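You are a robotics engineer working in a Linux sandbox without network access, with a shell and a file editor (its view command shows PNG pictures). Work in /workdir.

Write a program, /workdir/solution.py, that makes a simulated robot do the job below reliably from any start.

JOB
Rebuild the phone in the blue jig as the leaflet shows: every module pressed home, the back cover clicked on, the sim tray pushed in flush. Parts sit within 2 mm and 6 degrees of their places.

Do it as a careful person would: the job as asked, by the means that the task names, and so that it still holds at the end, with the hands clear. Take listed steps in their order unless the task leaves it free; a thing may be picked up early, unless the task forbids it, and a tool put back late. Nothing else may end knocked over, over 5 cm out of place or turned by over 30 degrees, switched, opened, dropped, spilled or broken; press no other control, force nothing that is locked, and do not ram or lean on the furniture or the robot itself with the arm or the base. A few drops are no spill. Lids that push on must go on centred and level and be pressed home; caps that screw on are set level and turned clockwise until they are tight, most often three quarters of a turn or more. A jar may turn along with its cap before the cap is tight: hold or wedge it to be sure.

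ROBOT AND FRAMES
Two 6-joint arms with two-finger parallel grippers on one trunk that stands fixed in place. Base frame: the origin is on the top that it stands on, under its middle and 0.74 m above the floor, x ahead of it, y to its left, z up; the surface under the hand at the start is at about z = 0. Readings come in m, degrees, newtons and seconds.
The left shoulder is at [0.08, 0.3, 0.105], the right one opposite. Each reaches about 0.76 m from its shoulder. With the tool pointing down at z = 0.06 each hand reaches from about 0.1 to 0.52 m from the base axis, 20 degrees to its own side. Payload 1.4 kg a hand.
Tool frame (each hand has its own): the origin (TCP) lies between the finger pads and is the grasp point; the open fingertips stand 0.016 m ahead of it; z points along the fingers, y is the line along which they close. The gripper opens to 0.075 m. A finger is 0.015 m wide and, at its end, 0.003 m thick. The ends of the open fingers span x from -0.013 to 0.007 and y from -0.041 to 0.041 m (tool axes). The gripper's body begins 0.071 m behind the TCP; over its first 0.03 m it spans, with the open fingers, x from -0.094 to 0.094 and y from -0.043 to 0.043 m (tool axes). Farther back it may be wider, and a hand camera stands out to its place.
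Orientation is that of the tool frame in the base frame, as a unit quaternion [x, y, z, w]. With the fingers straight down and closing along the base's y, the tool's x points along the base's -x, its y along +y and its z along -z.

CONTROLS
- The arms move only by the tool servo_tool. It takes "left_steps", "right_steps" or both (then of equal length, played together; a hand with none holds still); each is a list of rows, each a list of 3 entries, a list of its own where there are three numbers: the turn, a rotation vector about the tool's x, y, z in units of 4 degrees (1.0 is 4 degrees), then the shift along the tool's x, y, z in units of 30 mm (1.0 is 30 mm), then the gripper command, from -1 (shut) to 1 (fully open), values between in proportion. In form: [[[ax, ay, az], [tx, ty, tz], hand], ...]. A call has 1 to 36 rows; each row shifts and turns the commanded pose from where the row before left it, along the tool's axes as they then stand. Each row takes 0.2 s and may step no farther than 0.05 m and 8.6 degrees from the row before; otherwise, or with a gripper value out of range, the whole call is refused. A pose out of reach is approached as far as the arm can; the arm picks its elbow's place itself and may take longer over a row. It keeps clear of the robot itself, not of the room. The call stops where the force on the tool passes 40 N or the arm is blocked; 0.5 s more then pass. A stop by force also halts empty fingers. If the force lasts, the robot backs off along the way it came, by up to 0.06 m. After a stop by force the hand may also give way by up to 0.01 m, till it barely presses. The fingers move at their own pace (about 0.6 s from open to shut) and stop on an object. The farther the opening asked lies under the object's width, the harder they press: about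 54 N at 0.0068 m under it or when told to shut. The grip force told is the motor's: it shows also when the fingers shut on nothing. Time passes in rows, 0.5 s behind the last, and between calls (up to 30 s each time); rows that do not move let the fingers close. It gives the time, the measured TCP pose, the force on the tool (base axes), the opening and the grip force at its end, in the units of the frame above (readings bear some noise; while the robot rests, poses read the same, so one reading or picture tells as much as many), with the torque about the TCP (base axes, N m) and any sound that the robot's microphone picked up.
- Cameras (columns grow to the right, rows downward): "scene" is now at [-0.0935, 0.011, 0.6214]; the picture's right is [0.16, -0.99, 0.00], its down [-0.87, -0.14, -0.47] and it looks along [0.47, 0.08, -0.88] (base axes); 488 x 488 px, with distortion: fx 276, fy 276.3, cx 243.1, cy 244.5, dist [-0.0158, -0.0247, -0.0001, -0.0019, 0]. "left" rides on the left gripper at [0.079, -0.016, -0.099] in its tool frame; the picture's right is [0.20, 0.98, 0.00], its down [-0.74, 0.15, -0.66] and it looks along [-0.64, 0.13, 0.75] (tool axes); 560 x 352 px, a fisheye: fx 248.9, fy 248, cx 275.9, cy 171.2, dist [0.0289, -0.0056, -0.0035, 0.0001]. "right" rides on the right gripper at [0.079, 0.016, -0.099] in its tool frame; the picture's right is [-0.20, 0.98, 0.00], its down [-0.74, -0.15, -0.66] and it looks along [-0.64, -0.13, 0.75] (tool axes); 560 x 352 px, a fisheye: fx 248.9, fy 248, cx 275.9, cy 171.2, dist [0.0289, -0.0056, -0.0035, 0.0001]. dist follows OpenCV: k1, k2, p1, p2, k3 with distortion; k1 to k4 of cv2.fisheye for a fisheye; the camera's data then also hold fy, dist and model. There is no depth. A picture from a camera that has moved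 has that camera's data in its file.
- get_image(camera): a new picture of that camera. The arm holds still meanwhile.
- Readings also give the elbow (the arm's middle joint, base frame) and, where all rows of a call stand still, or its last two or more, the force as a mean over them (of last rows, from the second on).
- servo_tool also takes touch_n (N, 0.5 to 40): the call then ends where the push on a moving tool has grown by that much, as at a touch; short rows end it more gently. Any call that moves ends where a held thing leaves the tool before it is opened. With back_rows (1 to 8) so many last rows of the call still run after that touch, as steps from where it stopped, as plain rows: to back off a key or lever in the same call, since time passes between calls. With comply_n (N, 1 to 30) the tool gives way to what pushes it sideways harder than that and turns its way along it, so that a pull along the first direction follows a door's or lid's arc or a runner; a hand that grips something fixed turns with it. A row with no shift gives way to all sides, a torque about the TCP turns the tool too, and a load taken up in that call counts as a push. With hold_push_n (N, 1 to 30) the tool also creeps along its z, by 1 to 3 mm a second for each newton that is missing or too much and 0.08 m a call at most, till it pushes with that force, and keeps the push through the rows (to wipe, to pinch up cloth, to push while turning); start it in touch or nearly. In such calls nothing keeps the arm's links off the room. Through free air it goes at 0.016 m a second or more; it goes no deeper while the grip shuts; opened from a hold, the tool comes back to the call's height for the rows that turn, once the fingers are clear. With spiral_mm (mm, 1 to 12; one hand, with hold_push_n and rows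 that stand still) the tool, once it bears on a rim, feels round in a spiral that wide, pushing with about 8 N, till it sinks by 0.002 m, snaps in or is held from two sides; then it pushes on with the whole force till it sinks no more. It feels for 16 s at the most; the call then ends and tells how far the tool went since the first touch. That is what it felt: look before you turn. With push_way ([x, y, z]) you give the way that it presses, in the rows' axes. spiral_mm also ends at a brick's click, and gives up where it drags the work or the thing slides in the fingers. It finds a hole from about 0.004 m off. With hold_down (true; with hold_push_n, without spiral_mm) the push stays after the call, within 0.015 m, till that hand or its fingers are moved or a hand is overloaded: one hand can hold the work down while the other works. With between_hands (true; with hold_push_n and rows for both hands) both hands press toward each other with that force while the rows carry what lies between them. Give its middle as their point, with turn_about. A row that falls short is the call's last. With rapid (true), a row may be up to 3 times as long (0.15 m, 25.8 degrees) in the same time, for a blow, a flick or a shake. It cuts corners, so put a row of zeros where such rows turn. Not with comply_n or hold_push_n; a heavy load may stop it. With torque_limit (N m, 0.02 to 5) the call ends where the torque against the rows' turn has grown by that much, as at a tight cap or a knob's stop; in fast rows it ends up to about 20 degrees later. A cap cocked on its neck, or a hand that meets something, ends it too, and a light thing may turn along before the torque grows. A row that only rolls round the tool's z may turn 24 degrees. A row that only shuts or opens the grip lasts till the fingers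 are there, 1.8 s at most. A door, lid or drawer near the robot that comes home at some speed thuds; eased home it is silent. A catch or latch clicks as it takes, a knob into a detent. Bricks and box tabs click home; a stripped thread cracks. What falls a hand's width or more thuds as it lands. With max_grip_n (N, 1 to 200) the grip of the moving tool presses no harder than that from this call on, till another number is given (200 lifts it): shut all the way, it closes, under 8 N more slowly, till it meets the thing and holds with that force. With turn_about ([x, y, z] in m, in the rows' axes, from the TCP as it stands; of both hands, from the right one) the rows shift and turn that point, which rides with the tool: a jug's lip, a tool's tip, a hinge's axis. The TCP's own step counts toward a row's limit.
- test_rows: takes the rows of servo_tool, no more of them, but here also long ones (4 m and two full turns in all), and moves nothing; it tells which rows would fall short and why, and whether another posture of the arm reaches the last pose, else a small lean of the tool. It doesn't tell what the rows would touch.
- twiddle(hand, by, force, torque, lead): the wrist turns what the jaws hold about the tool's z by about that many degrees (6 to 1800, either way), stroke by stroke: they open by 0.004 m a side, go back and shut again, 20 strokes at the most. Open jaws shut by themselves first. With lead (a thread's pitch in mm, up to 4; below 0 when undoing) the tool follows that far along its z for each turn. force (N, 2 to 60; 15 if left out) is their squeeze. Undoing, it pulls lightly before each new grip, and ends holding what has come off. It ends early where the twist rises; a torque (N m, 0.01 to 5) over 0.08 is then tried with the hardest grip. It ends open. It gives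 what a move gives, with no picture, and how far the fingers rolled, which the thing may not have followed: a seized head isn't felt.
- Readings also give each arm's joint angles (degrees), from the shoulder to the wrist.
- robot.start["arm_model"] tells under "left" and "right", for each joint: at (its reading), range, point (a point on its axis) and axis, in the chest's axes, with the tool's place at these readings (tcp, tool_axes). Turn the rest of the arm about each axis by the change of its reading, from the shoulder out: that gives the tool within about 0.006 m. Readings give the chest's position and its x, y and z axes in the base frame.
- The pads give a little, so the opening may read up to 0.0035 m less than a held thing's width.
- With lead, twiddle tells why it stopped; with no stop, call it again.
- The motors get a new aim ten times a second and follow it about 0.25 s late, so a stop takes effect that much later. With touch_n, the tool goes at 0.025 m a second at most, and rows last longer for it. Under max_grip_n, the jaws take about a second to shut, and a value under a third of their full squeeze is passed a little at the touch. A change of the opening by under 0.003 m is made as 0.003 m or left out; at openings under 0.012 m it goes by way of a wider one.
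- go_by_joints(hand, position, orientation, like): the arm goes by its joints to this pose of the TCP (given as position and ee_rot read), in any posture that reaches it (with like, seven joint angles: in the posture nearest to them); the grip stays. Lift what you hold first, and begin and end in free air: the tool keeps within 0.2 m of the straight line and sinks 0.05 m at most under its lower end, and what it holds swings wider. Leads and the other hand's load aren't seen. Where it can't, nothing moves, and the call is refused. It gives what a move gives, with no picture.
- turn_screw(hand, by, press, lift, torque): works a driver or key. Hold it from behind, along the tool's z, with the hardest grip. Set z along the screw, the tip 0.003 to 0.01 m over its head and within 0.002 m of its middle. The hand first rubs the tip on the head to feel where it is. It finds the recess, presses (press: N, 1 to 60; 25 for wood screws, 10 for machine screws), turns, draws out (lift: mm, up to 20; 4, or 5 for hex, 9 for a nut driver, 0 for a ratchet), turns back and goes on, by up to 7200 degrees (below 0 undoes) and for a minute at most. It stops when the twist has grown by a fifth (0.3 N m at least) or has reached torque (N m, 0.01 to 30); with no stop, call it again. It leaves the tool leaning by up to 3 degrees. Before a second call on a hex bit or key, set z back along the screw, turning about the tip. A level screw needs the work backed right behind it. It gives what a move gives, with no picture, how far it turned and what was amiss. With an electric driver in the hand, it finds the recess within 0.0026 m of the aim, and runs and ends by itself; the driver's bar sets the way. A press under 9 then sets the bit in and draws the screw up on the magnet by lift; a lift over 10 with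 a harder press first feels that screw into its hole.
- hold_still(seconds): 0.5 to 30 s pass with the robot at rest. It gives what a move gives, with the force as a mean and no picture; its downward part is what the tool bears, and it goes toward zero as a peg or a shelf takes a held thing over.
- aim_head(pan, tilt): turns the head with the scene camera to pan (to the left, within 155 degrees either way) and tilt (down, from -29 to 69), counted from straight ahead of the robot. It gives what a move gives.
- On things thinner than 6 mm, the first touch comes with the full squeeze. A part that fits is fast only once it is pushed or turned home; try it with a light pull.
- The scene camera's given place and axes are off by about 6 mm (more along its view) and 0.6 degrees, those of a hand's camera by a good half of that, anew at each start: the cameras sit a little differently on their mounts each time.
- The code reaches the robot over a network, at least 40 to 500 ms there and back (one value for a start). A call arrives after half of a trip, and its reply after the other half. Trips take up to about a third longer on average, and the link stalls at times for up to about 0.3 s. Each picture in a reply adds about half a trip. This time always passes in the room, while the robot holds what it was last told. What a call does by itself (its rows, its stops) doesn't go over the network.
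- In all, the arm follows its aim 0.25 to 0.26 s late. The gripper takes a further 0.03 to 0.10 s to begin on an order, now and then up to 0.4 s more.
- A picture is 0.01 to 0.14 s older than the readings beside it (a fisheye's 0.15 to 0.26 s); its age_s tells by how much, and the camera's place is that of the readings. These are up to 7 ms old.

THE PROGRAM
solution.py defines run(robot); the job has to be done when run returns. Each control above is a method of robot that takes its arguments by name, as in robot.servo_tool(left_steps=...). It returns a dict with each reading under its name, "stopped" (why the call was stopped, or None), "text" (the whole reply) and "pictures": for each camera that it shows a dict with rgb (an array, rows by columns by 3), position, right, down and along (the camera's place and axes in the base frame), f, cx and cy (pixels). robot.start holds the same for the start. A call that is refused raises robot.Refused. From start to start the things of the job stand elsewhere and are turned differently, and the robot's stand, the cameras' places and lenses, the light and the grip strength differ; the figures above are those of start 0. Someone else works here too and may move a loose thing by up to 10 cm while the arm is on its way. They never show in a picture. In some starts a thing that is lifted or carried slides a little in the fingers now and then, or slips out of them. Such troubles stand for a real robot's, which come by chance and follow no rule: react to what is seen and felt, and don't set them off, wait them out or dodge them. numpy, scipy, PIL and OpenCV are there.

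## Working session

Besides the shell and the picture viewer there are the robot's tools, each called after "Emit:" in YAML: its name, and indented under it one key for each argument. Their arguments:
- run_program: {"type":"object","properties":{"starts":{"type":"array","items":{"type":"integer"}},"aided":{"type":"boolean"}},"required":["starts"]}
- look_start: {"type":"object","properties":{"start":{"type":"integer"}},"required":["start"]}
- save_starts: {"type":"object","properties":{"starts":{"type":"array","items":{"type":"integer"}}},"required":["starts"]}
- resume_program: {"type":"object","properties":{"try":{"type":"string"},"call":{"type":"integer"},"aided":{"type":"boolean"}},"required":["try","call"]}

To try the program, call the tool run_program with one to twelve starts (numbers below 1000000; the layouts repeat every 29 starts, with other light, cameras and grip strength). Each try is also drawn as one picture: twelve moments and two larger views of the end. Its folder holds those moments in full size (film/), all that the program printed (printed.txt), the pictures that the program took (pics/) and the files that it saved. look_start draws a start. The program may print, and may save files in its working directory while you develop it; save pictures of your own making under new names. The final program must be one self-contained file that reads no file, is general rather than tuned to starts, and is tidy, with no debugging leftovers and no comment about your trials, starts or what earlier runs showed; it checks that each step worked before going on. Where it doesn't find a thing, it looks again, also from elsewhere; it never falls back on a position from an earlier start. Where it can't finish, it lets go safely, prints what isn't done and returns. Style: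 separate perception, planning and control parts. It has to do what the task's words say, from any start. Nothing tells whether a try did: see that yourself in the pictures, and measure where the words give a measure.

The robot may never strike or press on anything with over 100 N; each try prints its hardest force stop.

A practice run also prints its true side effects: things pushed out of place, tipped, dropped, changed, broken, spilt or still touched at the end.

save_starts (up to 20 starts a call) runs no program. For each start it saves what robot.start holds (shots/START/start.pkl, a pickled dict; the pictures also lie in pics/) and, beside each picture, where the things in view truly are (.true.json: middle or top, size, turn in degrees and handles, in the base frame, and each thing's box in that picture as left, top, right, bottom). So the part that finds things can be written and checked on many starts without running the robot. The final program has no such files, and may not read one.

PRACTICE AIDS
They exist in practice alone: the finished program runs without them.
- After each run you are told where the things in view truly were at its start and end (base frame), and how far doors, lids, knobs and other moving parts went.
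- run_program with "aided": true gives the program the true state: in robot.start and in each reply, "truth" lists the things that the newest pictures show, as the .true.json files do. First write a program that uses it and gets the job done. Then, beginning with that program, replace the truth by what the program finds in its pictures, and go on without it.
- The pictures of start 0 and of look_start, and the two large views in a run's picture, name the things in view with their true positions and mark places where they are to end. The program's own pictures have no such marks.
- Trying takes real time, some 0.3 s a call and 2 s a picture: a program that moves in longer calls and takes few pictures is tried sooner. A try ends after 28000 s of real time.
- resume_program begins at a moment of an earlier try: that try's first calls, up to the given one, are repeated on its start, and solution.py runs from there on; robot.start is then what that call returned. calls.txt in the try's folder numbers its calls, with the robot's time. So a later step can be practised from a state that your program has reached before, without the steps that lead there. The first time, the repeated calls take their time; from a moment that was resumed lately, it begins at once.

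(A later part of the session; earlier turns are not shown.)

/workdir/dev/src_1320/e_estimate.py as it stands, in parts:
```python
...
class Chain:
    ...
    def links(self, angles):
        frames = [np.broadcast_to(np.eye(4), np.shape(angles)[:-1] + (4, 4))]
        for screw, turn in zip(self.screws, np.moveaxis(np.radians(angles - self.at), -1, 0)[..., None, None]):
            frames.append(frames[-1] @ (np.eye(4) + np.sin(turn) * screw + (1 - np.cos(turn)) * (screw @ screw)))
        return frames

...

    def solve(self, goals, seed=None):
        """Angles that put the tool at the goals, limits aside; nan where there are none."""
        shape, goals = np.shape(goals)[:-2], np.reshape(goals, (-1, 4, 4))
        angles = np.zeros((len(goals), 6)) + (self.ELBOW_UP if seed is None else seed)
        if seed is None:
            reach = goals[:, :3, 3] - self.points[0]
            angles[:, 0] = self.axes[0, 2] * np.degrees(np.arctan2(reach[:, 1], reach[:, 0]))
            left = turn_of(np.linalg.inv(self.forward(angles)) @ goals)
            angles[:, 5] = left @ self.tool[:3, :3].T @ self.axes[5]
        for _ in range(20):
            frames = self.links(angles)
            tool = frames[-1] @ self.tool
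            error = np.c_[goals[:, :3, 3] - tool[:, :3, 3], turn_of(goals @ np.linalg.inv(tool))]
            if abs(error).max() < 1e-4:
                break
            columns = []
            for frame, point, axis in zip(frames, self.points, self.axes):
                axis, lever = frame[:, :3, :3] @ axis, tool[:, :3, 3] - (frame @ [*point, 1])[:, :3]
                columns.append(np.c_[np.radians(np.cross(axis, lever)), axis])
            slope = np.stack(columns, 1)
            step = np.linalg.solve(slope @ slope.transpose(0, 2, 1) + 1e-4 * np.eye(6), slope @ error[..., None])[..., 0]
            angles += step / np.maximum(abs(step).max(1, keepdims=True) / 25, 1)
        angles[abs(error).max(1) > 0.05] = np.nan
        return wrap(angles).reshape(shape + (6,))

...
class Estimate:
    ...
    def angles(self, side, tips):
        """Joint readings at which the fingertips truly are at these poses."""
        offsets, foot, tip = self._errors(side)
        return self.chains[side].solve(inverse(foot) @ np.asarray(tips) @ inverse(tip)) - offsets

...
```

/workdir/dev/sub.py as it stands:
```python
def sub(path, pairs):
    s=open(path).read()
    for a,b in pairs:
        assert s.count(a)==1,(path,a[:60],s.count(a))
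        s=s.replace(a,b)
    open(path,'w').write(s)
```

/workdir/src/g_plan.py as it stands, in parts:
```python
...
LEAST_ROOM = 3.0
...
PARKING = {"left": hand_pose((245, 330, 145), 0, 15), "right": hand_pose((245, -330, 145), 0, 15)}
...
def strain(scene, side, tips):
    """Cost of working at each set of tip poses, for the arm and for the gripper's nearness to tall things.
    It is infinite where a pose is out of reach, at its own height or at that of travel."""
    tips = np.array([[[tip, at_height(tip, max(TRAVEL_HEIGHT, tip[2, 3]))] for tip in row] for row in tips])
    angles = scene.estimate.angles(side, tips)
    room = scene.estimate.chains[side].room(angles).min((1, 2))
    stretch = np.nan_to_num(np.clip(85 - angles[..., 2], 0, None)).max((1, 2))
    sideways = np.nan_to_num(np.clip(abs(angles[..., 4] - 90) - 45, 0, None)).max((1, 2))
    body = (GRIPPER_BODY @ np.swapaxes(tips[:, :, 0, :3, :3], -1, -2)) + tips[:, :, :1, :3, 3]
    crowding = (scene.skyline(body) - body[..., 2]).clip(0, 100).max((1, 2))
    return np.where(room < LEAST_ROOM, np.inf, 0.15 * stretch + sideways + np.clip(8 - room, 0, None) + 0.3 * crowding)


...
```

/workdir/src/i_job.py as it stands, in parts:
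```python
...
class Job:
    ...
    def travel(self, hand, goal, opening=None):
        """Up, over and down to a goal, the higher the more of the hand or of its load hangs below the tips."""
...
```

```bash
cd /workdir && PYTHONPATH=dev python - <<'E'
from sub import sub
sub('src/e_estimate.py', [
('''    def solve(self, goals, seed=None):''','''    def wrist(self, angles):
        return (self.links(angles)[4] @ [*self.points[4], 1])[..., :3]

    def solve(self, goals, seed=None):'''),
])
sub('src/g_plan.py', [
('''    It is infinite where a pose is out of reach, at its own height or at that of travel."""
''','''    It is infinite where a pose is out of reach, at its own height or at that of travel,
    or brings the wrist close to the table or to the other hand."""
'''),
('''    angles = scene.estimate.angles(side, tips)
    room = scene.estimate.chains[side].room(angles).min((1, 2))
''','''    chain, angles = scene.estimate.chains[side], scene.estimate.angles(side, tips)
    room, wrist = chain.room(angles).min((1, 2)), chain.wrist(angles)
    apart = np.linalg.norm(wrist[..., :2] - PARKING[side][:2, 3] * (1, -1), axis=-1)
    barred = (room < LEAST_ROOM) | ((wrist[..., 2] < 90) | (apart < 160)).any((1, 2))
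'''),
("np.where(room < LEAST_ROOM, np.inf,", "np.where(barred, np.inf,"),
])
E
cd dev; OMP_NUM_THREADS=1 python t65.py 039_start124 2>&1 | cut -c1-170 | grep -E "180|NONE"; cd ..; ./build.sh exp12
```

```text
port board 180 [418.  19.] right pitch 25 z 3.7 spare 5.0 | tip [ 260. -350.   34.] pitch -55 roll -0 tilt 100 fall 33 0.9s
main board 180 [165.  24.] right pitch 35 z 3.4 spare 5.0 | tip [ 320. -330.   55.] pitch -65 roll -0 tilt 80 fall 13 0.9s
radio shie 180 [372. 120.] left pitch 25 z 2.5 spare 5.0 | tip [420. 130.  45.] pitch -60 roll -0 tilt 95 fall 43 0.5s
shield pla 180 [253.   7.] right pitch 35 z 3.4 spare 5.1 | tip [220.  30.  45.] pitch -60 roll -0 tilt 85 fall 29 1.0s
earpiece   180 [241.  50.] left pitch -35 z 4.6 spare 6.6 | tip [220.  50.  23.] pitch 50 roll -0 tilt 95 fall 18 0.7s
small came 180 [435. -23.] left pitch -25 z 3.7 spare 6.2 | tip [360. 170.  23.] pitch 50 roll -0 tilt 105 fall 22 0.2s
large came 180 [325. 167.] left pitch -35 z 4.6 spare 6.2 | tip [420. 110.  23.] pitch 50 roll -0 tilt 95 fall 21 0.6s
large camera 89.99999999999999 [472.86 156.83] NONE
loudspeake 180 [229. -34.] left pitch -35 z 4.6 spare 6.8 | tip [220.  30.  34.] pitch 55 roll -0 tilt 90 fall 19 0.7s
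vibration  180 [ 382. -117.] right pitch -25 z 5.4 spare 6.5 | tip [420.  10.  23.] pitch 50 roll -0 tilt 105 fall 21 0.3s
battery    180 [433.  90.] left pitch -25 z 3.7 spare 6.6 | tip [400. 250.  65.] pitch 70 roll -0 tilt 85 fall 29 0.5s
link strip 180 [420. -52.] right pitch -25 z 3.7 spare 5.0 | tip [ 500. -290.   84.] pitch 80 roll -0 tilt 75 fall 21 0.4s
back cover 180 [468.  23.] right pitch 25 z 3.7 spare 7.4 | tip [180. -10. 118.] pitch -80 roll -0 tilt 75 fall 0 0.2s
sim tray   180 [423.   9.] right pitch 35 z 3.4 spare 5.0 | tip [220.  30.  45.] pitch -60 roll -0 tilt 85 fall 39 0.5s
```

Emit:
run_program:
  starts: [203,204,205,206,207,208,209,210,213,216,219,222]
  aided: true

```text
start 203: the program ran to its end; ended at 752 s after 590 calls; force stops 0; side effects: none; picture: runs/045_start203/film.png
truly, at the start (base frame, m): earpiece middle [0.332, 0.247, 0.017], turned -90.0 degrees; phone battery middle [0.162, -0.096, 0.017], turned -91.0 degrees; loaded sim tray middle [0.274, 0.221, 0.015], turned -90.0 degrees; main board middle [0.227, 0.279, 0.016], turned -90.0 degrees; shield plate middle [0.217, 0.221, 0.015], turned -90.0 degrees; radio shield middle [0.332, 0.209, 0.015], turned -90.0 degrees; large camera middle [0.29, 0.285, 0.018], turned -90.0 degrees; small camera middle [0.332, 0.285, 0.018], turned -90.0 degrees; port board middle [0.162, -0.162, 0.016], turned -91.0 degrees; loudspeaker middle [0.221, -0.163, 0.017], turned -91.0 degrees; link strip middle [0.268, -0.118, 0.017], turned -91.0 degrees; back cover middle [0.314, 0.092, 0.004], turned 84.0 degrees; thumb nut middle [0.378, 0.44, 0.015], turned 90.0 degrees; board rest middle [0.272, 0.249, 0.008], turned -90.0 degrees; thumb nut middle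 [0.318, 0.44, 0.015], turned 90.0 degrees; beeper middle [0.262, 0.444, 0.014], turned -90.0 degrees
truly, at the end (base frame, m): loaded sim tray middle [0.203, 0.099, 0.025], turned -90.0 degrees; back cover middle [0.218, 0.07, 0.031], turned -90.0 degrees; board rest middle [0.272, 0.249, 0.008], turned -90.0 degrees; coin battery middle [0.232, 0.444, 0.016], turned -90.0 degrees; beeper middle [0.262, 0.444, 0.014], turned -90.0 degrees; thumb nut middle [0.318, 0.44, 0.015], turned 90.0 degrees; socket clamp middle [0.172, 0.458, 0.016], turned -90.0 degrees; hard disk middle [0.26, 0.52, 0.056], turned 0.0 degrees; chip rest middle [0.208, 0.49, 0.01], turned -90.0 degrees; thumb nut middle [0.378, 0.44, 0.015], turned 90.0 degrees; flash drive middle [0.224, 0.508, 0.016], turned -90.0 degrees; processor middle [0.166, 0.53, 0.017], turned -90.0 degrees; module rest middle [0.208, -0.121, 0.007], turned -91.0 degrees; open phone frame middle [0.218, 0.07, 0.026], turned -90.0 degrees; phone leaflet middle [0.515, 0.092, 0.133], turned -93.0 degrees; yellow cloth middle [0.174, -0.671, 0.003], its own corners [[-0.006, -0.517, 0.003], [0.02, -0.838, 0.003], [0.343, -0.819, 0.003], [0.317, -0.497, 0.003]], 100% lying open

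start 204: the program ran to its end; ended at 742 s after 597 calls; force stops 0; side effects: none; picture: runs/045_start204/film.png
truly, at the start (base frame, m): earpiece middle [0.404, 0.253, 0.017], turned -88.0 degrees; vibration motor middle [0.353, -0.192, 0.017], turned -74.0 degrees; phone battery middle [0.288, -0.184, 0.017], turned -74.0 degrees; loaded sim tray middle [0.347, 0.225, 0.015], turned -88.0 degrees; main board middle [0.299, 0.282, 0.016], turned -88.0 degrees; shield plate middle [0.29, 0.224, 0.015], turned -88.0 degrees; radio shield middle [0.406, 0.215, 0.015], turned -88.0 degrees; large camera middle [0.361, 0.29, 0.018], turned -88.0 degrees; small camera middle [0.403, 0.291, 0.018], turned -88.0 degrees; port board middle [0.307, -0.247, 0.016], turned -74.0 degrees; loudspeaker middle [0.364, -0.231, 0.017], turned -74.0 degrees; link strip middle [0.395, -0.174, 0.017], turned -74.0 degrees; back cover middle [0.416, 0.036, 0.004], turned -89.0 degrees; board rest middle [0.344, 0.253, 0.008], turned -88.0 degrees; thumb nut middle [0.418, 0.39, 0.015], turned 90.0 degrees; beeper middle [0.362, 0.394, 0.014], turned -90.0 degrees
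truly, at the end (base frame, m): loaded sim tray middle [0.303, 0.049, 0.025], turned -89.0 degrees; back cover middle [0.318, 0.02, 0.031], turned -90.0 degrees; socket clamp middle [0.272, 0.408, 0.016], turned -90.0 degrees; coin battery middle [0.332, 0.394, 0.016], turned -90.0 degrees; board rest middle [0.344, 0.253, 0.008], turned -88.0 degrees; beeper middle [0.362, 0.394, 0.014], turned -90.0 degrees; chip rest middle [0.308, 0.44, 0.01], turned -90.0 degrees; flash drive middle [0.324, 0.458, 0.016], turned -90.0 degrees; processor middle [0.266, 0.48, 0.017], turned -90.0 degrees; hard disk middle [0.36, 0.47, 0.056], turned 0.0 degrees; thumb nut middle [0.418, 0.39, 0.015], turned 90.0 degrees; module rest middle [0.339, -0.194, 0.007], turned -74.0 degrees; thumb nut middle [0.478, 0.39, 0.015], turned 90.0 degrees; open phone frame middle [0.318, 0.02, 0.026], turned -90.0 degrees; computer test frame middle [0.333, 0.68, 0.025], turned -90.0 degrees; heat sink middle [0.488, 0.62, 0.006], turned -90.0 degrees

start 205: the program ran to its end; ended at 844 s after 626 calls; force stops 0; side effects: none; picture: runs/045_start205/film.png
truly, at the start (base frame, m): earpiece middle [0.297, 0.223, 0.017], turned -86.0 degrees; phone battery middle [0.169, -0.181, 0.017], turned -76.0 degrees; loaded sim tray middle [0.241, 0.193, 0.015], turned -86.0 degrees; main board middle [0.19, 0.247, 0.016], turned -86.0 degrees; shield plate middle [0.184, 0.189, 0.015], turned -86.0 degrees; radio shield middle [0.299, 0.185, 0.015], turned -86.0 degrees; large camera middle [0.252, 0.258, 0.018], turned -86.0 degrees; small camera middle [0.294, 0.261, 0.018], turned -86.0 degrees; port board middle [0.187, -0.245, 0.016], turned -76.0 degrees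; loudspeaker middle [0.244, -0.23, 0.017], turned -76.0 degrees; link strip middle [0.277, -0.174, 0.017], turned -76.0 degrees; back cover middle [0.44, -0.028, 0.004], turned 59.0 degrees; thumb nut middle [0.418, 0.39, 0.015], turned 90.0 degrees; beeper middle [0.362, 0.394, 0.014], turned -90.0 degrees; coin battery middle [0.332, 0.394, 0.016], turned -90.0 degrees; thumb nut middle [0.478, 0.39, 0.015], turned 90.0 degrees
truly, at the end (base frame, m): loaded sim tray middle [0.303, 0.049, 0.025], turned -90.0 degrees; back cover middle [0.318, 0.02, 0.031], turned -90.0 degrees; socket clamp middle [0.272, 0.408, 0.016], turned -90.0 degrees; coin battery middle [0.332, 0.394, 0.016], turned -90.0 degrees; board rest middle [0.237, 0.22, 0.008], turned -86.0 degrees; chip rest middle [0.308, 0.44, 0.01], turned -90.0 degrees; beeper middle [0.362, 0.394, 0.014], turned -90.0 degrees; processor middle [0.266, 0.48, 0.017], turned -90.0 degrees; module rest middle [0.22, -0.193, 0.007], turned -76.0 degrees; flash drive middle [0.324, 0.458, 0.016], turned -90.0 degrees; hard disk middle [0.36, 0.47, 0.056], turned 0.0 degrees; thumb nut middle [0.418, 0.39, 0.015], turned 90.0 degrees; thumb nut middle [0.478, 0.39, 0.015], turned 90.0 degrees; open phone frame middle [0.318, 0.02, 0.026], turned -90.0 degrees; computer test frame middle [0.333, 0.68, 0.025], turned -90.0 degrees; heat sink middle [0.488, 0.62, 0.006], turned -90.0 degrees

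start 206: the program ran to its end; ended at 1020 s after 897 calls; force stops 0; side effects: none; picture: runs/045_start206/film.png
truly, at the start (base frame, m): earpiece middle [0.358, 0.204, 0.017], turned -82.0 degrees; vibration motor middle [0.366, -0.199, 0.017], turned -86.0 degrees; phone battery middle [0.305, -0.177, 0.017], turned -86.0 degrees; loaded sim tray middle [0.304, 0.17, 0.015], turned -82.0 degrees; main board middle [0.25, 0.221, 0.016], turned -82.0 degrees; shield plate middle [0.248, 0.163, 0.015], turned -82.0 degrees; radio shield middle [0.363, 0.166, 0.015], turned -82.0 degrees; large camera middle [0.311, 0.236, 0.018], turned -82.0 degrees; small camera middle [0.353, 0.241, 0.018], turned -82.0 degrees; port board middle [0.31, -0.243, 0.016], turned -86.0 degrees; loudspeaker middle [0.369, -0.239, 0.017], turned -86.0 degrees; link strip middle [0.412, -0.19, 0.017], turned -86.0 degrees; back cover middle [0.178, -0.081, 0.004], turned -83.0 degrees; thumb nut middle [0.418, 0.39, 0.015], turned 90.0 degrees; beeper middle [0.362, 0.394, 0.014], turned -90.0 degrees; coin battery middle [0.332, 0.394, 0.016], turned -90.0 degrees
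truly, at the end (base frame, m): loaded sim tray middle [0.303, 0.049, 0.025], turned -90.0 degrees; back cover middle [0.318, 0.02, 0.031], turned -90.0 degrees; socket clamp middle [0.272, 0.408, 0.016], turned -90.0 degrees; coin battery middle [0.332, 0.394, 0.016], turned -90.0 degrees; chip rest middle [0.308, 0.44, 0.01], turned -90.0 degrees; beeper middle [0.362, 0.394, 0.014], turned -90.0 degrees; processor middle [0.266, 0.48, 0.017], turned -90.0 degrees; flash drive middle [0.324, 0.458, 0.016], turned -90.0 degrees; hard disk middle [0.36, 0.47, 0.056], turned 0.0 degrees; board rest middle [0.298, 0.198, 0.008], turned -82.0 degrees; module rest middle [0.352, -0.198, 0.007], turned -86.0 degrees; thumb nut middle [0.418, 0.39, 0.015], turned 90.0 degrees; thumb nut middle [0.478, 0.39, 0.015], turned 90.0 degrees; open phone frame middle [0.318, 0.02, 0.026], turned -90.0 degrees; computer test frame middle [0.333, 0.68, 0.025], turned -90.0 degrees; heat sink middle [0.488, 0.62, 0.006], turned -90.0 degrees
Trouble with the port board: something is in the right hand's way

start 207: the program ran to its end; ended at 899 s after 610 calls; force stops 0; side effects: none; picture: runs/045_start207/film.png
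truly, at the start (base frame, m): earpiece middle [0.407, 0.189, 0.017], turned -76.0 degrees; vibration motor middle [0.27, -0.243, 0.017], turned -82.0 degrees; phone battery middle [0.207, -0.225, 0.017], turned -82.0 degrees; loaded sim tray middle [0.357, 0.15, 0.015], turned -76.0 degrees; main board middle [0.298, 0.195, 0.016], turned -76.0 degrees; shield plate middle [0.302, 0.136, 0.015], turned -76.0 degrees; radio shield middle [0.417, 0.153, 0.015], turned -76.0 degrees; large camera middle [0.357, 0.216, 0.018], turned -76.0 degrees; small camera middle [0.398, 0.226, 0.018], turned -76.0 degrees; port board middle [0.217, -0.291, 0.016], turned -82.0 degrees; loudspeaker middle [0.275, -0.283, 0.017], turned -82.0 degrees; link strip middle [0.314, -0.231, 0.017], turned -82.0 degrees; back cover middle [0.392, -0.051, 0.004], turned 77.0 degrees; thumb nut middle [0.368, 0.34, 0.015], turned 90.0 degrees; thumb nut middle [0.428, 0.34, 0.015], turned 90.0 degrees; beeper middle [0.312, 0.344, 0.014], turned -90.0 degrees
truly, at the end (base frame, m): loaded sim tray middle [0.253, -0.001, 0.025], turned -90.0 degrees; back cover middle [0.268, -0.03, 0.031], turned -90.0 degrees; socket clamp middle [0.222, 0.358, 0.016], turned -90.0 degrees; coin battery middle [0.282, 0.344, 0.016], turned -90.0 degrees; hard disk middle [0.31, 0.42, 0.056], turned 0.0 degrees; beeper middle [0.312, 0.344, 0.014], turned -90.0 degrees; chip rest middle [0.258, 0.39, 0.01], turned -90.0 degrees; flash drive middle [0.274, 0.408, 0.016], turned -90.0 degrees; processor middle [0.216, 0.43, 0.017], turned -90.0 degrees; module rest middle [0.255, -0.243, 0.007], turned -82.0 degrees; thumb nut middle [0.368, 0.34, 0.015], turned 90.0 degrees; thumb nut middle [0.428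, 0.34, 0.015], turned 90.0 degrees; board rest middle [0.349, 0.177, 0.008], turned -76.0 degrees; open phone frame middle [0.268, -0.03, 0.026], turned -90.0 degrees; computer test frame middle [0.283, 0.63, 0.025], turned -90.0 degrees; heat sink middle [0.438, 0.57, 0.006], turned -90.0 degrees

start 208: the program ran to its end; ended at 726 s after 589 calls; force stops 0; side effects: none; picture: runs/045_start208/film.png
truly, at the start (base frame, m): earpiece middle [0.372, 0.288, 0.017], turned -108.0 degrees; vibration motor middle [0.249, -0.127, 0.017], turned -70.0 degrees; phone battery middle [0.183, -0.124, 0.017], turned -70.0 degrees; loaded sim tray middle [0.309, 0.281, 0.015], turned -108.0 degrees; main board middle [0.282, 0.35, 0.016], turned -108.0 degrees; shield plate middle [0.255, 0.298, 0.015], turned -108.0 degrees; radio shield middle [0.361, 0.252, 0.015], turned -108.0 degrees; large camera middle [0.344, 0.337, 0.018], turned -108.0 degrees; small camera middle [0.384, 0.324, 0.018], turned -108.0 degrees; port board middle [0.207, -0.185, 0.016], turned -70.0 degrees; loudspeaker middle [0.263, -0.165, 0.017], turned -70.0 degrees; link strip middle [0.29, -0.106, 0.017], turned -70.0 degrees; back cover middle [0.424, 0.022, 0.004], turned 86.0 degrees; board rest middle [0.316, 0.308, 0.008], turned -108.0 degrees; thumb nut middle [0.418, 0.44, 0.015], turned 90.0 degrees; beeper middle [0.362, 0.444, 0.014], turned -90.0 degrees
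truly, at the end (base frame, m): loaded sim tray middle [0.303, 0.1, 0.025], turned -90.0 degrees; back cover middle [0.318, 0.07, 0.031], turned -90.0 degrees; board rest middle [0.316, 0.308, 0.008], turned -108.0 degrees; socket clamp middle [0.272, 0.458, 0.016], turned -90.0 degrees; coin battery middle [0.332, 0.444, 0.016], turned -90.0 degrees; beeper middle [0.362, 0.444, 0.014], turned -90.0 degrees; chip rest middle [0.308, 0.49, 0.01], turned -90.0 degrees; flash drive middle [0.324, 0.508, 0.016], turned -90.0 degrees; processor middle [0.266, 0.53, 0.017], turned -90.0 degrees; hard disk middle [0.36, 0.52, 0.056], turned 0.0 degrees; module rest middle [0.235, -0.13, 0.007], turned -70.0 degrees; thumb nut middle [0.418, 0.44, 0.015], turned 90.0 degrees; thumb nut middle [0.478, 0.44, 0.015], turned 90.0 degrees; open phone frame middle [0.318, 0.07, 0.026], turned -90.0 degrees; yellow cloth middle [0.274, -0.671, 0.003], its own corners [[0.094, -0.517, 0.003], [0.12, -0.838, 0.003], [0.443, -0.819, 0.003], [0.417, -0.497, 0.003]], 100% lying open; phone leaflet middle [0.588, 0.152, 0.133], turned -91.0 degrees

start 209: the program ran to its end; ended at 808 s after 583 calls; force stops 0; side effects: none; picture: runs/045_start209/film.png
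truly, at the start (base frame, m): earpiece middle [0.29, 0.242, 0.017], turned -71.0 degrees; phone battery middle [0.139, -0.156, 0.017], turned -73.0 degrees; loaded sim tray middle [0.244, 0.198, 0.015], turned -71.0 degrees; main board middle [0.181, 0.237, 0.016], turned -71.0 degrees; shield plate middle [0.191, 0.179, 0.015], turned -71.0 degrees; radio shield middle [0.303, 0.206, 0.015], turned -71.0 degrees; large camera middle [0.238, 0.264, 0.018], turned -71.0 degrees; small camera middle [0.278, 0.278, 0.018], turned -71.0 degrees; port board middle [0.16, -0.218, 0.016], turned -73.0 degrees; loudspeaker middle [0.216, -0.201, 0.017], turned -73.0 degrees; link strip middle [0.246, -0.143, 0.017], turned -73.0 degrees; back cover middle [0.415, 0.139, 0.004], turned -83.0 degrees; thumb nut middle [0.368, 0.39, 0.015], turned 90.0 degrees; thumb nut middle [0.428, 0.39, 0.015], turned 90.0 degrees; beeper middle [0.312, 0.394, 0.014], turned -90.0 degrees; coin battery middle [0.282, 0.394, 0.016], turned -90.0 degrees
truly, at the end (base frame, m): loaded sim tray middle [0.253, 0.049, 0.025], turned -90.0 degrees; back cover middle [0.268, 0.02, 0.031], turned -90.0 degrees; socket clamp middle [0.222, 0.408, 0.016], turned -90.0 degrees; coin battery middle [0.282, 0.394, 0.016], turned -90.0 degrees; beeper middle [0.312, 0.394, 0.014], turned -90.0 degrees; hard disk middle [0.31, 0.47, 0.056], turned 0.0 degrees; chip rest middle [0.258, 0.44, 0.01], turned -90.0 degrees; board rest middle [0.233, 0.224, 0.008], turned -71.0 degrees; flash drive middle [0.274, 0.458, 0.016], turned -90.0 degrees; thumb nut middle [0.368, 0.39, 0.015], turned 90.0 degrees; processor middle [0.216, 0.48, 0.017], turned -90.0 degrees; module rest middle [0.19, -0.165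, 0.007], turned -73.0 degrees; thumb nut middle [0.428, 0.39, 0.015], turned 90.0 degrees; open phone frame middle [0.268, 0.02, 0.026], turned -90.0 degrees; heat sink middle [0.438, 0.62, 0.006], turned -90.0 degrees; computer test frame middle [0.283, 0.68, 0.025], turned -90.0 degrees

start 210: the program ran to its end; ended at 773 s after 645 calls; force stops 0; side effects: none; picture: runs/045_start210/film.png
truly, at the start (base frame, m): earpiece middle [0.383, 0.307, 0.017], turned -124.0 degrees; vibration motor middle [0.369, -0.035, 0.017], turned -86.0 degrees; phone battery middle [0.308, -0.013, 0.017], turned -86.0 degrees; loaded sim tray middle [0.32, 0.318, 0.015], turned -124.0 degrees; main board middle [0.314, 0.392, 0.016], turned -124.0 degrees; shield plate middle [0.273, 0.349, 0.015], turned -124.0 degrees; radio shield middle [0.362, 0.276, 0.015], turned -124.0 degrees; large camera middle [0.369, 0.362, 0.018], turned -124.0 degrees; small camera middle [0.404, 0.339, 0.018], turned -124.0 degrees; port board middle [0.313, -0.079, 0.016], turned -86.0 degrees; loudspeaker middle [0.372, -0.075, 0.017], turned -86.0 degrees; link strip middle [0.415, -0.026, 0.017], turned -86.0 degrees; back cover middle [0.443, 0.123, 0.004], turned 54.0 degrees; board rest middle [0.334, 0.342, 0.008], turned -124.0 degrees; open phone frame middle [0.318, 0.12, 0.026], turned -90.0 degrees; thumb nut middle [0.418, 0.49, 0.015], turned 90.0 degrees
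truly, at the end (base frame, m): back cover middle [0.318, 0.12, 0.031], turned -90.0 degrees; board rest middle [0.334, 0.342, 0.008], turned -124.0 degrees; socket clamp middle [0.272, 0.508, 0.016], turned -90.0 degrees; coin battery middle [0.332, 0.494, 0.016], turned -90.0 degrees; beeper middle [0.362, 0.494, 0.014], turned -90.0 degrees; open phone frame middle [0.318, 0.12, 0.026], turned -90.0 degrees; chip rest middle [0.308, 0.54, 0.01], turned -90.0 degrees; thumb nut middle [0.418, 0.49, 0.015], turned 90.0 degrees; flash drive middle [0.324, 0.558, 0.016], turned -90.0 degrees; hard disk middle [0.36, 0.57, 0.056], turned 0.0 degrees; processor middle [0.266, 0.58, 0.017], turned -90.0 degrees; thumb nut middle [0.478, 0.49, 0.015], turned 90.0 degrees; yellow cloth middle [0.274, -0.621, 0.003], its own corners [[0.094, -0.467, 0.003], [0.12, -0.788, 0.003], [0.443, -0.769, 0.003], [0.417, -0.447, 0.003]], 100% lying open; module rest middle [0.355, -0.034, 0.007], turned -86.0 degrees; phone leaflet middle [0.627, 0.12, 0.133], turned -90.0 degrees

start 213: the program ran to its end; ended at 833 s after 644 calls; force stops 0; side effects: none; picture: runs/045_start213/film.png
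truly, at the start (base frame, m): earpiece middle [0.389, 0.171, 0.017], turned -103.0 degrees; vibration motor middle [0.287, -0.19, 0.017], turned -115.0 degrees; phone battery middle [0.244, -0.141, 0.017], turned -115.0 degrees; loaded sim tray middle [0.327, 0.159, 0.015], turned -103.0 degrees; main board middle [0.294, 0.226, 0.016], turned -103.0 degrees; shield plate middle [0.271, 0.172, 0.015], turned -103.0 degrees; radio shield middle [0.38, 0.134, 0.015], turned -103.0 degrees; large camera middle [0.357, 0.217, 0.018], turned -103.0 degrees; small camera middle [0.398, 0.208, 0.018], turned -103.0 degrees; port board middle [0.216, -0.201, 0.016], turned -115.0 degrees; loudspeaker middle [0.269, -0.226, 0.017], turned -115.0 degrees; link strip middle [0.331, -0.204, 0.017], turned -115.0 degrees; back cover middle [0.424, -0.008, 0.004], turned 87.0 degrees; thumb nut middle [0.418, 0.39, 0.015], turned 90.0 degrees; beeper middle [0.362, 0.394, 0.014], turned -90.0 degrees; coin battery middle [0.332, 0.394, 0.016], turned -90.0 degrees
truly, at the end (base frame, m): loaded sim tray middle [0.303, 0.049, 0.025], turned -90.0 degrees; back cover middle [0.318, 0.02, 0.031], turned -90.0 degrees; socket clamp middle [0.272, 0.408, 0.016], turned -90.0 degrees; coin battery middle [0.332, 0.394, 0.016], turned -90.0 degrees; chip rest middle [0.308, 0.44, 0.01], turned -90.0 degrees; beeper middle [0.362, 0.394, 0.014], turned -90.0 degrees; processor middle [0.266, 0.48, 0.017], turned -90.0 degrees; flash drive middle [0.324, 0.458, 0.016], turned -90.0 degrees; hard disk middle [0.36, 0.47, 0.056], turned 0.0 degrees; module rest middle [0.275, -0.182, 0.007], turned -115.0 degrees; board rest middle [0.331, 0.186, 0.008], turned -103.0 degrees;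 thumb nut middle [0.418, 0.39, 0.015], turned 90.0 degrees; thumb nut middle [0.478, 0.39, 0.015], turned 90.0 degrees; open phone frame middle [0.318, 0.02, 0.026], turned -90.0 degrees; computer test frame middle [0.333, 0.68, 0.025], turned -90.0 degrees; heat sink middle [0.488, 0.62, 0.006], turned -90.0 degrees

start 216: the program ran to its end; ended at 734 s after 633 calls; force stops 0; side effects: none; picture: runs/045_start216/film.png
truly, at the start (base frame, m): earpiece middle [0.307, 0.218, 0.017], turned -108.0 degrees; vibration motor middle [0.389, -0.185, 0.017], turned -64.0 degrees; phone battery middle [0.324, -0.189, 0.017], turned -64.0 degrees; loaded sim tray middle [0.244, 0.212, 0.015], turned -108.0 degrees; main board middle [0.217, 0.281, 0.016], turned -108.0 degrees; shield plate middle [0.19, 0.229, 0.015], turned -108.0 degrees; radio shield middle [0.296, 0.182, 0.015], turned -108.0 degrees; large camera middle [0.279, 0.267, 0.018], turned -108.0 degrees; small camera middle [0.319, 0.254, 0.018], turned -108.0 degrees; port board middle [0.354, -0.247, 0.016], turned -64.0 degrees; loudspeaker middle [0.407, -0.221, 0.017], turned -64.0 degrees; link strip middle [0.427, -0.159, 0.017], turned -64.0 degrees; back cover middle [0.428, 0.081, 0.004], turned -74.0 degrees; thumb nut middle [0.418, 0.39, 0.015], turned 90.0 degrees; beeper middle [0.362, 0.394, 0.014], turned -90.0 degrees; coin battery middle [0.332, 0.394, 0.016], turned -90.0 degrees
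truly, at the end (base frame, m): loaded sim tray middle [0.303, 0.049, 0.025], turned -90.0 degrees; back cover middle [0.318, 0.02, 0.031], turned -90.0 degrees; socket clamp middle [0.272, 0.408, 0.016], turned -90.0 degrees; board rest middle [0.251, 0.239, 0.008], turned -108.0 degrees; coin battery middle [0.332, 0.394, 0.016], turned -90.0 degrees; beeper middle [0.362, 0.394, 0.014], turned -90.0 degrees; chip rest middle [0.308, 0.44, 0.01], turned -90.0 degrees; flash drive middle [0.324, 0.458, 0.016], turned -90.0 degrees; processor middle [0.266, 0.48, 0.017], turned -90.0 degrees; hard disk middle [0.36, 0.47, 0.056], turned 0.0 degrees; thumb nut middle [0.418, 0.39, 0.015], turned 90.0 degrees; module rest middle [0.375, -0.19, 0.007], turned -64.0 degrees; thumb nut middle [0.478, 0.39, 0.015], turned 90.0 degrees; open phone frame middle [0.318, 0.02, 0.026], turned -90.0 degrees; computer test frame middle [0.333, 0.68, 0.025], turned -90.0 degrees; heat sink middle [0.488, 0.62, 0.006], turned -90.0 degrees

start 219: the program ran to its end; ended at 870 s after 684 calls; force stops 0; side effects: none; picture: runs/045_start219/film.png
truly, at the start (base frame, m): earpiece middle [0.296, 0.277, 0.017], turned -101.0 degrees; phone battery middle [0.152, -0.062, 0.017], turned -99.0 degrees; loaded sim tray middle [0.234, 0.262, 0.015], turned -101.0 degrees; main board middle [0.199, 0.328, 0.016], turned -101.0 degrees; shield plate middle [0.178, 0.273, 0.015], turned -101.0 degrees; radio shield middle [0.289, 0.239, 0.015], turned -101.0 degrees; large camera middle [0.262, 0.322, 0.018], turned -101.0 degrees; small camera middle [0.303, 0.314, 0.018], turned -101.0 degrees; port board middle [0.143, -0.128, 0.016], turned -99.0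 degrees; loudspeaker middle [0.201, -0.137, 0.017], turned -99.0 degrees; link strip middle [0.254, -0.099, 0.017], turned -99.0 degrees; back cover middle [0.112, 0.115, 0.004], turned 171.0 degrees; thumb nut middle [0.428, 0.44, 0.015], turned 90.0 degrees; thumb nut middle [0.368, 0.44, 0.015], turned 90.0 degrees; phone leaflet middle [0.522, 0.167, 0.133], turned -101.0 degrees; beeper middle [0.312, 0.444, 0.014], turned -90.0 degrees
truly, at the end (base frame, m): back cover middle [0.268, 0.07, 0.031], turned -90.0 degrees; board rest middle [0.237, 0.29, 0.008], turned -101.0 degrees; socket clamp middle [0.222, 0.458, 0.016], turned -90.0 degrees; coin battery middle [0.282, 0.444, 0.016], turned -90.0 degrees; beeper middle [0.312, 0.444, 0.014], turned -90.0 degrees; chip rest middle [0.258, 0.49, 0.01], turned -90.0 degrees; thumb nut middle [0.368, 0.44, 0.015], turned 90.0 degrees; hard disk middle [0.31, 0.52, 0.056], turned 0.0 degrees; flash drive middle [0.274, 0.508, 0.016], turned -90.0 degrees; processor middle [0.216, 0.53, 0.017], turned -90.0 degrees; thumb nut middle [0.428, 0.44, 0.015], turned 90.0 degrees; module rest middle [0.194, -0.093, 0.007], turned -99.0 degrees; open phone frame middle [0.268, 0.07, 0.026], turned -90.0 degrees; phone leaflet middle [0.522, 0.167, 0.133], turned -101.0 degrees; yellow cloth middle [0.224, -0.671, 0.003], its own corners [[0.044, -0.517, 0.003], [0.07, -0.838, 0.003], [0.393, -0.819, 0.003], [0.367, -0.497, 0.003]], 100% lying open; heat sink middle [0.438, 0.67, 0.006], turned -90.0 degrees

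start 222: the program ran to its end; ended at 980 s after 602 calls; force stops 0; side effects: none; picture: runs/045_start222/film.png
truly, at the start (base frame, m): earpiece middle [0.276, 0.194, 0.017], turned -107.0 degrees; phone battery middle [0.166, -0.158, 0.017], turned -86.0 degrees; loaded sim tray middle [0.213, 0.186, 0.015], turned -107.0 degrees; main board middle [0.184, 0.255, 0.016], turned -107.0 degrees; shield plate middle [0.158, 0.202, 0.015], turned -107.0 degrees; radio shield middle [0.265, 0.158, 0.015], turned -107.0 degrees; large camera middle [0.247, 0.243, 0.018], turned -107.0 degrees; small camera middle [0.287, 0.23, 0.018], turned -107.0 degrees; port board middle [0.172, -0.224, 0.016], turned -86.0 degrees; loudspeaker middle [0.231, -0.22, 0.017], turned -86.0 degrees; link strip middle [0.273, -0.17, 0.017], turned -86.0 degrees; back cover middle [0.332, -0.031, 0.004], turned 31.0 degrees; thumb nut middle [0.378, 0.39, 0.015], turned 90.0 degrees; thumb nut middle [0.318, 0.39, 0.015], turned 90.0 degrees; beeper middle [0.262, 0.394, 0.014], turned -90.0 degrees; coin battery middle [0.232, 0.394, 0.016], turned -90.0 degrees
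truly, at the end (base frame, m): loaded sim tray middle [0.203, 0.049, 0.025], turned -90.0 degrees; back cover middle [0.218, 0.02, 0.031], turned -90.0 degrees; coin battery middle [0.232, 0.394, 0.016], turned -90.0 degrees; beeper middle [0.262, 0.394, 0.014], turned -90.0 degrees; thumb nut middle [0.318, 0.39, 0.015], turned 90.0 degrees; socket clamp middle [0.172, 0.408, 0.016], turned -90.0 degrees; hard disk middle [0.26, 0.47, 0.056], turned 0.0 degrees; chip rest middle [0.208, 0.44, 0.01], turned -90.0 degrees; flash drive middle [0.224, 0.458, 0.016], turned -90.0 degrees; board rest middle [0.219, 0.213, 0.008], turned -107.0 degrees; thumb nut middle [0.378, 0.39, 0.015], turned 90.0 degrees; processor middle [0.166, 0.48, 0.017], turned -90.0 degrees; module rest middle [0.214, -0.179, 0.007], turned -86.0 degrees; open phone frame middle [0.218, 0.02, 0.026], turned -90.0 degrees; heat sink middle [0.388, 0.62, 0.006], turned -90.0 degrees; computer test frame middle [0.233, 0.68, 0.025], turned -90.0 degrees
```

```bash
cd /workdir && python dev/t82.py 045 | cut -c1-260; grep -l leant runs/045*/log.txt; grep -B25 -m1 TROUBLE runs/045_start206/log.txt | cut -c1-200
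```

```text
045_start203 590 calls missing  ok
045_start204 597 calls missing  ok
045_start205 626 calls missing  ok
045_start206 897 calls missing  ok
045_start207 610 calls missing  ok
045_start208 589 calls missing  ok
045_start209 583 calls missing  ok
045_start210 645 calls missing  ok
045_start213 644 calls missing  ok
045_start216 633 calls missing  ok
045_start219 684 calls missing  ok
045_start222 602 calls missing  ok
L17 jig m0.87 s0.8 jump [0.3 0.5 0.3] tip [  1.1 -59.5  34.1]
   #81 servo right rows 2  t=102.6 F=[-1.0, -1.3, -1.7] op=7.0 gf=38.1 
   #82 servo right rows 2  t=103.6 F=[0.6, 0.9, 1.2] op=7.0 gf=38.2 
   #83 servo right rows 2  t=104.6 F=[-0.6, 0.7, 0.1] op=7.0 gf=38.6 
   #84 servo right rows 2  t=105.6 F=[-0.4, 1.1, 0.6] op=7.0 gf=38.0 
   #85 servo right rows 2  t=106.5 F=[-0.2, 0.6, -0.8] op=7.0 gf=38.4 
   #86 servo right rows 2  t=107.5 F=[0.7, 1.2, 0.3] op=7.0 gf=38.4 
   #87 servo right rows 2  t=108.5 F=[0.3, 2.3, 0.0] op=7.0 gf=37.4 
   #88 servo right rows 2  t=109.4 F=[-0.6, 1.3, 1.0] op=7.0 gf=38.7 
   #89 picture 18 right
L18 jig m0.87 s0.7 jump [ 0.3  0.6 -0.1] tip [  0.9 -59.5  34.3]
   #90 servo right rows 4  t=111.3 F=[0.7, 2.9, 5.4] op=7.0 gf=38.4 
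touch [0.97 2.   2.87]
   #91 servo right rows 3  t=112.5 F=[0.0, 1.9, 10.0] op=7.0 gf=38.3 
   #92 servo right rows 3  t=113.6 F=[-0.5, -1.4, 8.0] op=7.0 gf=37.8 
   #93 servo right rows 5  t=115.2 F=[0.2, 0.4, 2.2] op=7.0 gf=38.3 
after [0.48 1.92 2.4 ] [] 0.9305116099866524
   #94 servo right rows 3  t=116.4 F=[4.2, 2.8, 1.2] op=7.0 gf=38.5 
== @94 bear_on port board right yaw 0 pitch 0 cost 0.4   wall 199
   #95 servo right rows 2  t=117.3 F=[0.7, 0.7, 1.1] op=7.0 gf=38.2 
   #96 servo right rows 1  t=118.1 F=[1.0, 0.6, 0.0] op=7.0 gf=37.7 
   #97 servo right rows 3  t=119.3 F=[0.1, -0.9, 1.2] op=7.0 gf=38.5 
MISS 1 [5.9 1.7]
   #98 servo right rows 2  t=120.2 F=[-0.2, -0.9, 1.2] op=7.0 gf=38.4 
MISS 2 [5.4 1.5]
TROUBLE port board something is in the right hand's way
```

```bash
cd /workdir && awk '/== @.* lay_in port/{f=1} f{print} /#81 /{exit}' runs/045_start206/log.txt | cut -c1-210 | head -80; grep -E "^==|TROUBLE|NOTE|RESULT port|HOME" runs/045_start206/log.txt | sed -n 8,50p | cut -c1-150
```

```text
== @14 lay_in port board wall 37
   #15 servo right rows 4  t=22.5 F=[0.8, 0.1, -0.4] op=10.6 gf=15.6 
   #16 servo right rows 10  t=25.2 F=[-1.9, -2.1, 0.1] op=10.6 gf=15.4 
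   #17 picture 5 right
L5 jig m0.88 s2.4 jump [-2.1 -5.4  2. ] tip [  3.4 -63.7  50.9] | m0.86 e0.74 px1216 rel [ 3.8 -6.4 24.7 -1.1  0.  -0.8] TRUE [321. -43.  52.] -1 tilt 1
drift [-1.16  0.17  0.91] [ 0.09 -0.04  0.15]
   #18 servo right rows 2  t=27.1 F=[0.1, -0.5, 1.1] op=10.6 gf=15.5 
   #19 servo right rows 2  t=28.1 F=[-1.0, -0.6, 0.6] op=10.6 gf=15.7 
   #20 picture 6 right
L6 jig m0.87 s2.0 jump [-0.8 -0.9 -0.3] tip [  1.4 -58.3  34.6] | m0.79 e0.59 px1238 rel [ 1.7 -1.2  8.5 -0.2  0.4 -0.1] TRUE [319. -38.  36.] 0 tilt 0
drift [-1.04  0.    0.66] [ 0.13  0.44 -0.08]
   #21 servo right rows 2  t=29.7 F=[-0.1, 0.4, -0.4] op=10.6 gf=15.3 
   #22 picture 7 right
L7 jig m0.87 s0.9 jump [-0.1 -0.2  0. ] tip [  0.8 -58.   33.8] | m0.81 e0.60 px1238 rel [ 1.  -0.9  7.8 -0.2  0.5 -0. ] TRUE [319. -38.  35.] 0 tilt 0
drift [-0.97  0.04  0.57] [ 0.1   0.47 -0.05]
drop 6.965803899136968 hover 8.45111490930292
   #23 servo right rows 2  t=31.3 F=[-1.2, -1.5, -0.7] op=10.6 gf=15.1 
   #24 servo right rows 2  t=32.3 F=[-0.6, -0.2, -0.1] op=10.6 gf=15.4 
   #25 servo right rows 2  t=33.2 F=[-0.2, -0.4, -0.1] op=10.6 gf=15.4 
   #26 servo right rows 2  t=34.2 F=[-0.2, -0.5, -0.8] op=10.6 gf=15.8 
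   #27 servo right rows 2  t=35.2 F=[-1.1, -1.7, -0.5] op=10.6 gf=16.1 
   #28 servo right rows 2  t=36.2 F=[-0.5, -1.0, -0.5] op=10.6 gf=15.5 
   #29 servo right rows 2  t=37.2 F=[-1.1, 0.4, -0.3] op=10.6 gf=15.5 
   #30 picture 8 right
L8 jig m0.88 s0.7 jump [-0.   0.1 -0.4] tip [  1.  -56.8  31.4] | m0.85 e0.54 px1247 rel [ 0.7  0.3  6.2 -0.   0.9 -0.2] TRUE [319. -36.  33.] 0 tilt 0
drift [-0.45  0.05 -0.22] [0.06 0.94 0.13]
release [ 0.23  0.3  -0.99]
   #31 servo right rows 1  t=38.6 F=[-1.4, -1.3, -0.9] op=15.7 gf=0.1 
   #32 servo right rows 4  t=40.0 F=[1.5, 0.6, -0.2] op=15.7 gf=0.1 
   #33 picture 9 right
L9 jig m0.86 s0.8 jump [-0.   0.3  0.1] tip [  2.2 -55.9  44.7] | m0.83 e0.33 px1196 rel [ 2.5 -0.1  1.2  2.  -4.9 -0.8] TRUE [319. -36.  30.] 1 tilt 13
== @33 press port board right yaw 0 pitch 0 cost 0.4  wall 79
== @33 bear_on port board right yaw 0 pitch 0 cost 0.4  wall 79
   #34 servo right rows 2  t=41.5 F=[3.4, 2.6, 0.3] op=0.0 gf=40.7 
   #35 picture 10 right
L10 jig m0.87 s9.3 jump [-0.8 -0.6  1.4] tip [  0.6 -57.4  38. ]
   #36 servo right rows 2  t=42.9 F=[1.0, 1.7, 1.9] op=0.0 gf=40.6 
   #37 servo right rows 2  t=43.9 F=[0.1, -1.0, 1.4] op=0.0 gf=41.2 
   #38 servo right rows 2  t=44.9 F=[1.3, -0.4, 2.2] op=0.0 gf=40.5 
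   #39 servo right rows 2  t=45.9 F=[0.1, -0.6, 2.3] op=0.0 gf=40.5 
   #40 servo right rows 2  t=46.8 F=[-1.4, -1.2, 0.9] op=0.0 gf=40.6 
   #41 servo right rows 2  t=47.8 F=[-0.9, -1.9, 1.0] op=0.0 gf=40.8 
   #42 servo right rows 2  t=48.8 F=[-0.3, -0.6, 1.7] op=0.0 gf=40.8 
   #43 servo right rows 2  t=49.7 F=[1.1, 0.1, 3.7] op=0.0 gf=40.7 
   #44 picture 11 right
L11 jig m0.87 s3.0 jump [-0.8 -0.5 -1.6] tip [ -0.3 -57.1  34.5]
   #45 servo right rows 4  t=51.5 F=[0.5, -0.4, 4.7] op=0.0 gf=40.5 
touch [-0.11  0.2   4.21]
   #46 servo right rows 3  t=52.7 F=[0.4, 0.1, 11.8] op=0.0 gf=40.5 
   #47 servo right rows 3  t=53.9 F=[1.5, -1.3, 18.3] op=0.0 gf=40.6 
   #48 servo right rows 3  t=55.0 F=[0.2, 0.0, 23.7] op=0.0 gf=40.8 
   #49 servo right rows 3  t=56.2 F=[1.0, 0.1, 27.8] op=0.0 gf=41.0 
   #50 servo right rows 3  t=57.4 F=[1.9, -1.4, 31.6] op=0.0 gf=40.7 
   #51 servo right rows 5  t=58.9 F=[-0.2, -1.6, 4.7] op=0.0 gf=40.8 
after [-0.79 -0.1   4.27] [] 1.1641884886399012
   #52 servo right rows 3  t=60.3 F=[-3.4, -3.6, -2.0] op=0.0 gf=41.0 
== @52 lies_home port board wall 111
   #53 test every row is in reach
   #54 servo right rows 4  t=61.8 F=[-1.6, -0.2, 0.5] op=74.8 gf=0.1 
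   #55 picture 12 right
L12 jig m0.85 s4.8 jump [ 5.1  3.2 -2.8] tip [ 21.  -58.5  46.7] | m0.88 e0.36 px1961 rel [ 1.4  0.2  3.2  1.3 -7.2  1.3] TRUE [319. -36.  30.] 1 tilt 13
   #56 test every row is in reach
   #57 servo right rows 15  t=66.0 F=[-0.3, 0.5, 0.9] op=74.8 gf=0.1 
   #58 picture 13 right
L13 jig m0.80 s3.6 jump [-0.7 -2.9 -1.5] tip [ -3.9 -44.8  50.3] | m0.88 e0.41 px1549 rel [ 1.2 -0.3  1.9 -1.  -5.3  1.1] TRUE [319. -36.  30.] 1 tilt 13
   #59 servo right rows 17  t=70.7 F=[-0.4, 0.6, 0.3] op=74.8 gf=0.2 
   #60 test every row is in reach
   #61 servo left rows 27  t=76.9 F=[0.1, 1.6, 0.3] op=75.0 gf=0.0 
   #62 picture 14 left
L14 jig m0.83 s1.0 jump [-6.2  4.  -1.9] tip [-30.7 -56.5  50.5] | m0.87 e0.08 px1444 rel [ 0.5  0.1  0.5  1.1 -0.5 -0.7] TRUE [319. -36.  30.] 1 tilt 13
HOME port board 3 [ 0.89 -0.03  2.07] (array([319., -36.,  30.]), 1.0, 13, array([24., 37.]))
== @62 ease_in port board right yaw 0 pitch 0 cost 0.4 wall 137
== @62 bear_on port board right yaw 0 pitch 0 cost 0.4   wall 137
   #63 servo left rows 27  t=84.0 F=[-1.3, -0.9, 0.2] op=75.0 gf=0.0 
   #64 servo right rows 16  t=87.8 F=[-0.6, -0.8, -0.3] op=74.8 gf=0.1 
   #65 servo right rows 2  t=88.7 F=[2.8, 3.8, 1.4] op=62.9 gf=0.0 
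   #66 servo right rows 1  t=89.5 F=[-0.3, 0.1, 0.0] op=50.8 gf=0.2 
   #67 servo right rows 2  t=90.5 F=[-1.9, -1.8, -1.4] op=35.8 gf=0.1 
   #68 picture 15 right
L15 jig m0.85 s2.0 jump [ 0.2 -1.6  0.1] tip [  0.2 -62.2  33.9]
== @33 press port board right yaw 0 pitch 0 cost 0.4  wall 79
== @33 bear_on port board right yaw 0 pitch 0 cost 0.4  wall 79
== @52 lies_home port board wall 111
HOME port board 3 [ 0.89 -0.03  2.07] (array([319., -36.,  30.]), 1.0, 13, array([24., 37.]))
== @62 ease_in port board right yaw 0 pitch 0 cost 0.4 wall 137
== @62 bear_on port board right yaw 0 pitch 0 cost 0.4   wall 137
== @94 bear_on port board right yaw 0 pitch 0 cost 0.4   wall 199
TROUBLE port board something is in the right hand's way
== @98 recover port board wall 204
== @98 survey wall 204
== @102 press port board right yaw 0 pitch 0 cost 0.3  wall 219
== @102 ease_in port board right yaw 0 pitch 0 cost 0.3 wall 219
== @102 bear_on port board right yaw 0 pitch 0 cost 0.3   wall 219
== @144 bear_on port board right yaw 0 pitch 0 cost 0.3   wall 296
== @154 bear_on port board right yaw 0 pitch 0 cost 0.3   wall 314
== @189 bear_on port board right yaw 0 pitch 0 cost 0.3   wall 375
== @213 bear_on port board right yaw 0 pitch 0 cost 0.3  wall 417
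== @225 lies_home port board wall 439
HOME port board 3 [-0.2   1.39  1.25] (array([318., -35.,  29.]), 1.0, 7, array([25., 32.]))
== @234 ease_in port board right yaw 0 pitch 0 cost 0.3 wall 457
== @234 bear_on port board right yaw 0 pitch 0 cost 0.3   wall 457
== @244 bear_on port board right yaw 0 pitch 0 cost 0.3   wall 476
== @254 bear_on port board right yaw 0 pitch 0 cost 0.3   wall 491
== @262 bear_on port board right yaw 0 pitch 0 cost 0.3   wall 504
== @270 bear_on port board right yaw 0 pitch 0 cost 0.3  wall 517
   #277 servo right rows 3  t=312.0 F=[2.1, 0.3, 20.6] op=0.0 gf=0.2 NOTE ['heard: snap']
RESULT port board (array([318., -37.,  27.]), -1.0, 0, array([25., 30.])) (array([318.,  20.,  26.]), 0.0, 0, array([22., 30.]))
== @279 fit_in main board wall 532
== @279 fetch main board wall 532
== @279 choose main board  wall 532
== @281 pick main board left yaw 0 pitch 0 cost 0.2 wall 536
== @289 lay_in main board wall 551
== @307 press main board left yaw 0 pitch 0 cost 0.2  wall 586
== @307 bear_on main board left yaw 0 pitch 0 cost 0.2  wall 586
   #315 servo left rows 3  t=353.6 F=[2.1, 1.4, 19.7] op=0.6 gf=0.0 NOTE ['heard: snap']
== @317 fit_in radio shield wall 602
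== @317 fetch radio shield wall 602
== @317 choose radio shield  wall 602
== @318 pick radio shield left yaw 0 pitch 0 cost 0.7 wall 602
== @328 lay_in radio shield wall 617
== @347 press radio shield left yaw 0 pitch 0 cost 0.7  wall 650
== @347 bear_on radio shield left yaw 0 pitch 0 cost 0.7  wall 650
   #352 servo left rows 3  t=389.8 F=[2.5, -1.8, 12.7] op=0.0 gf=3.9 NOTE ['heard: snap']
```

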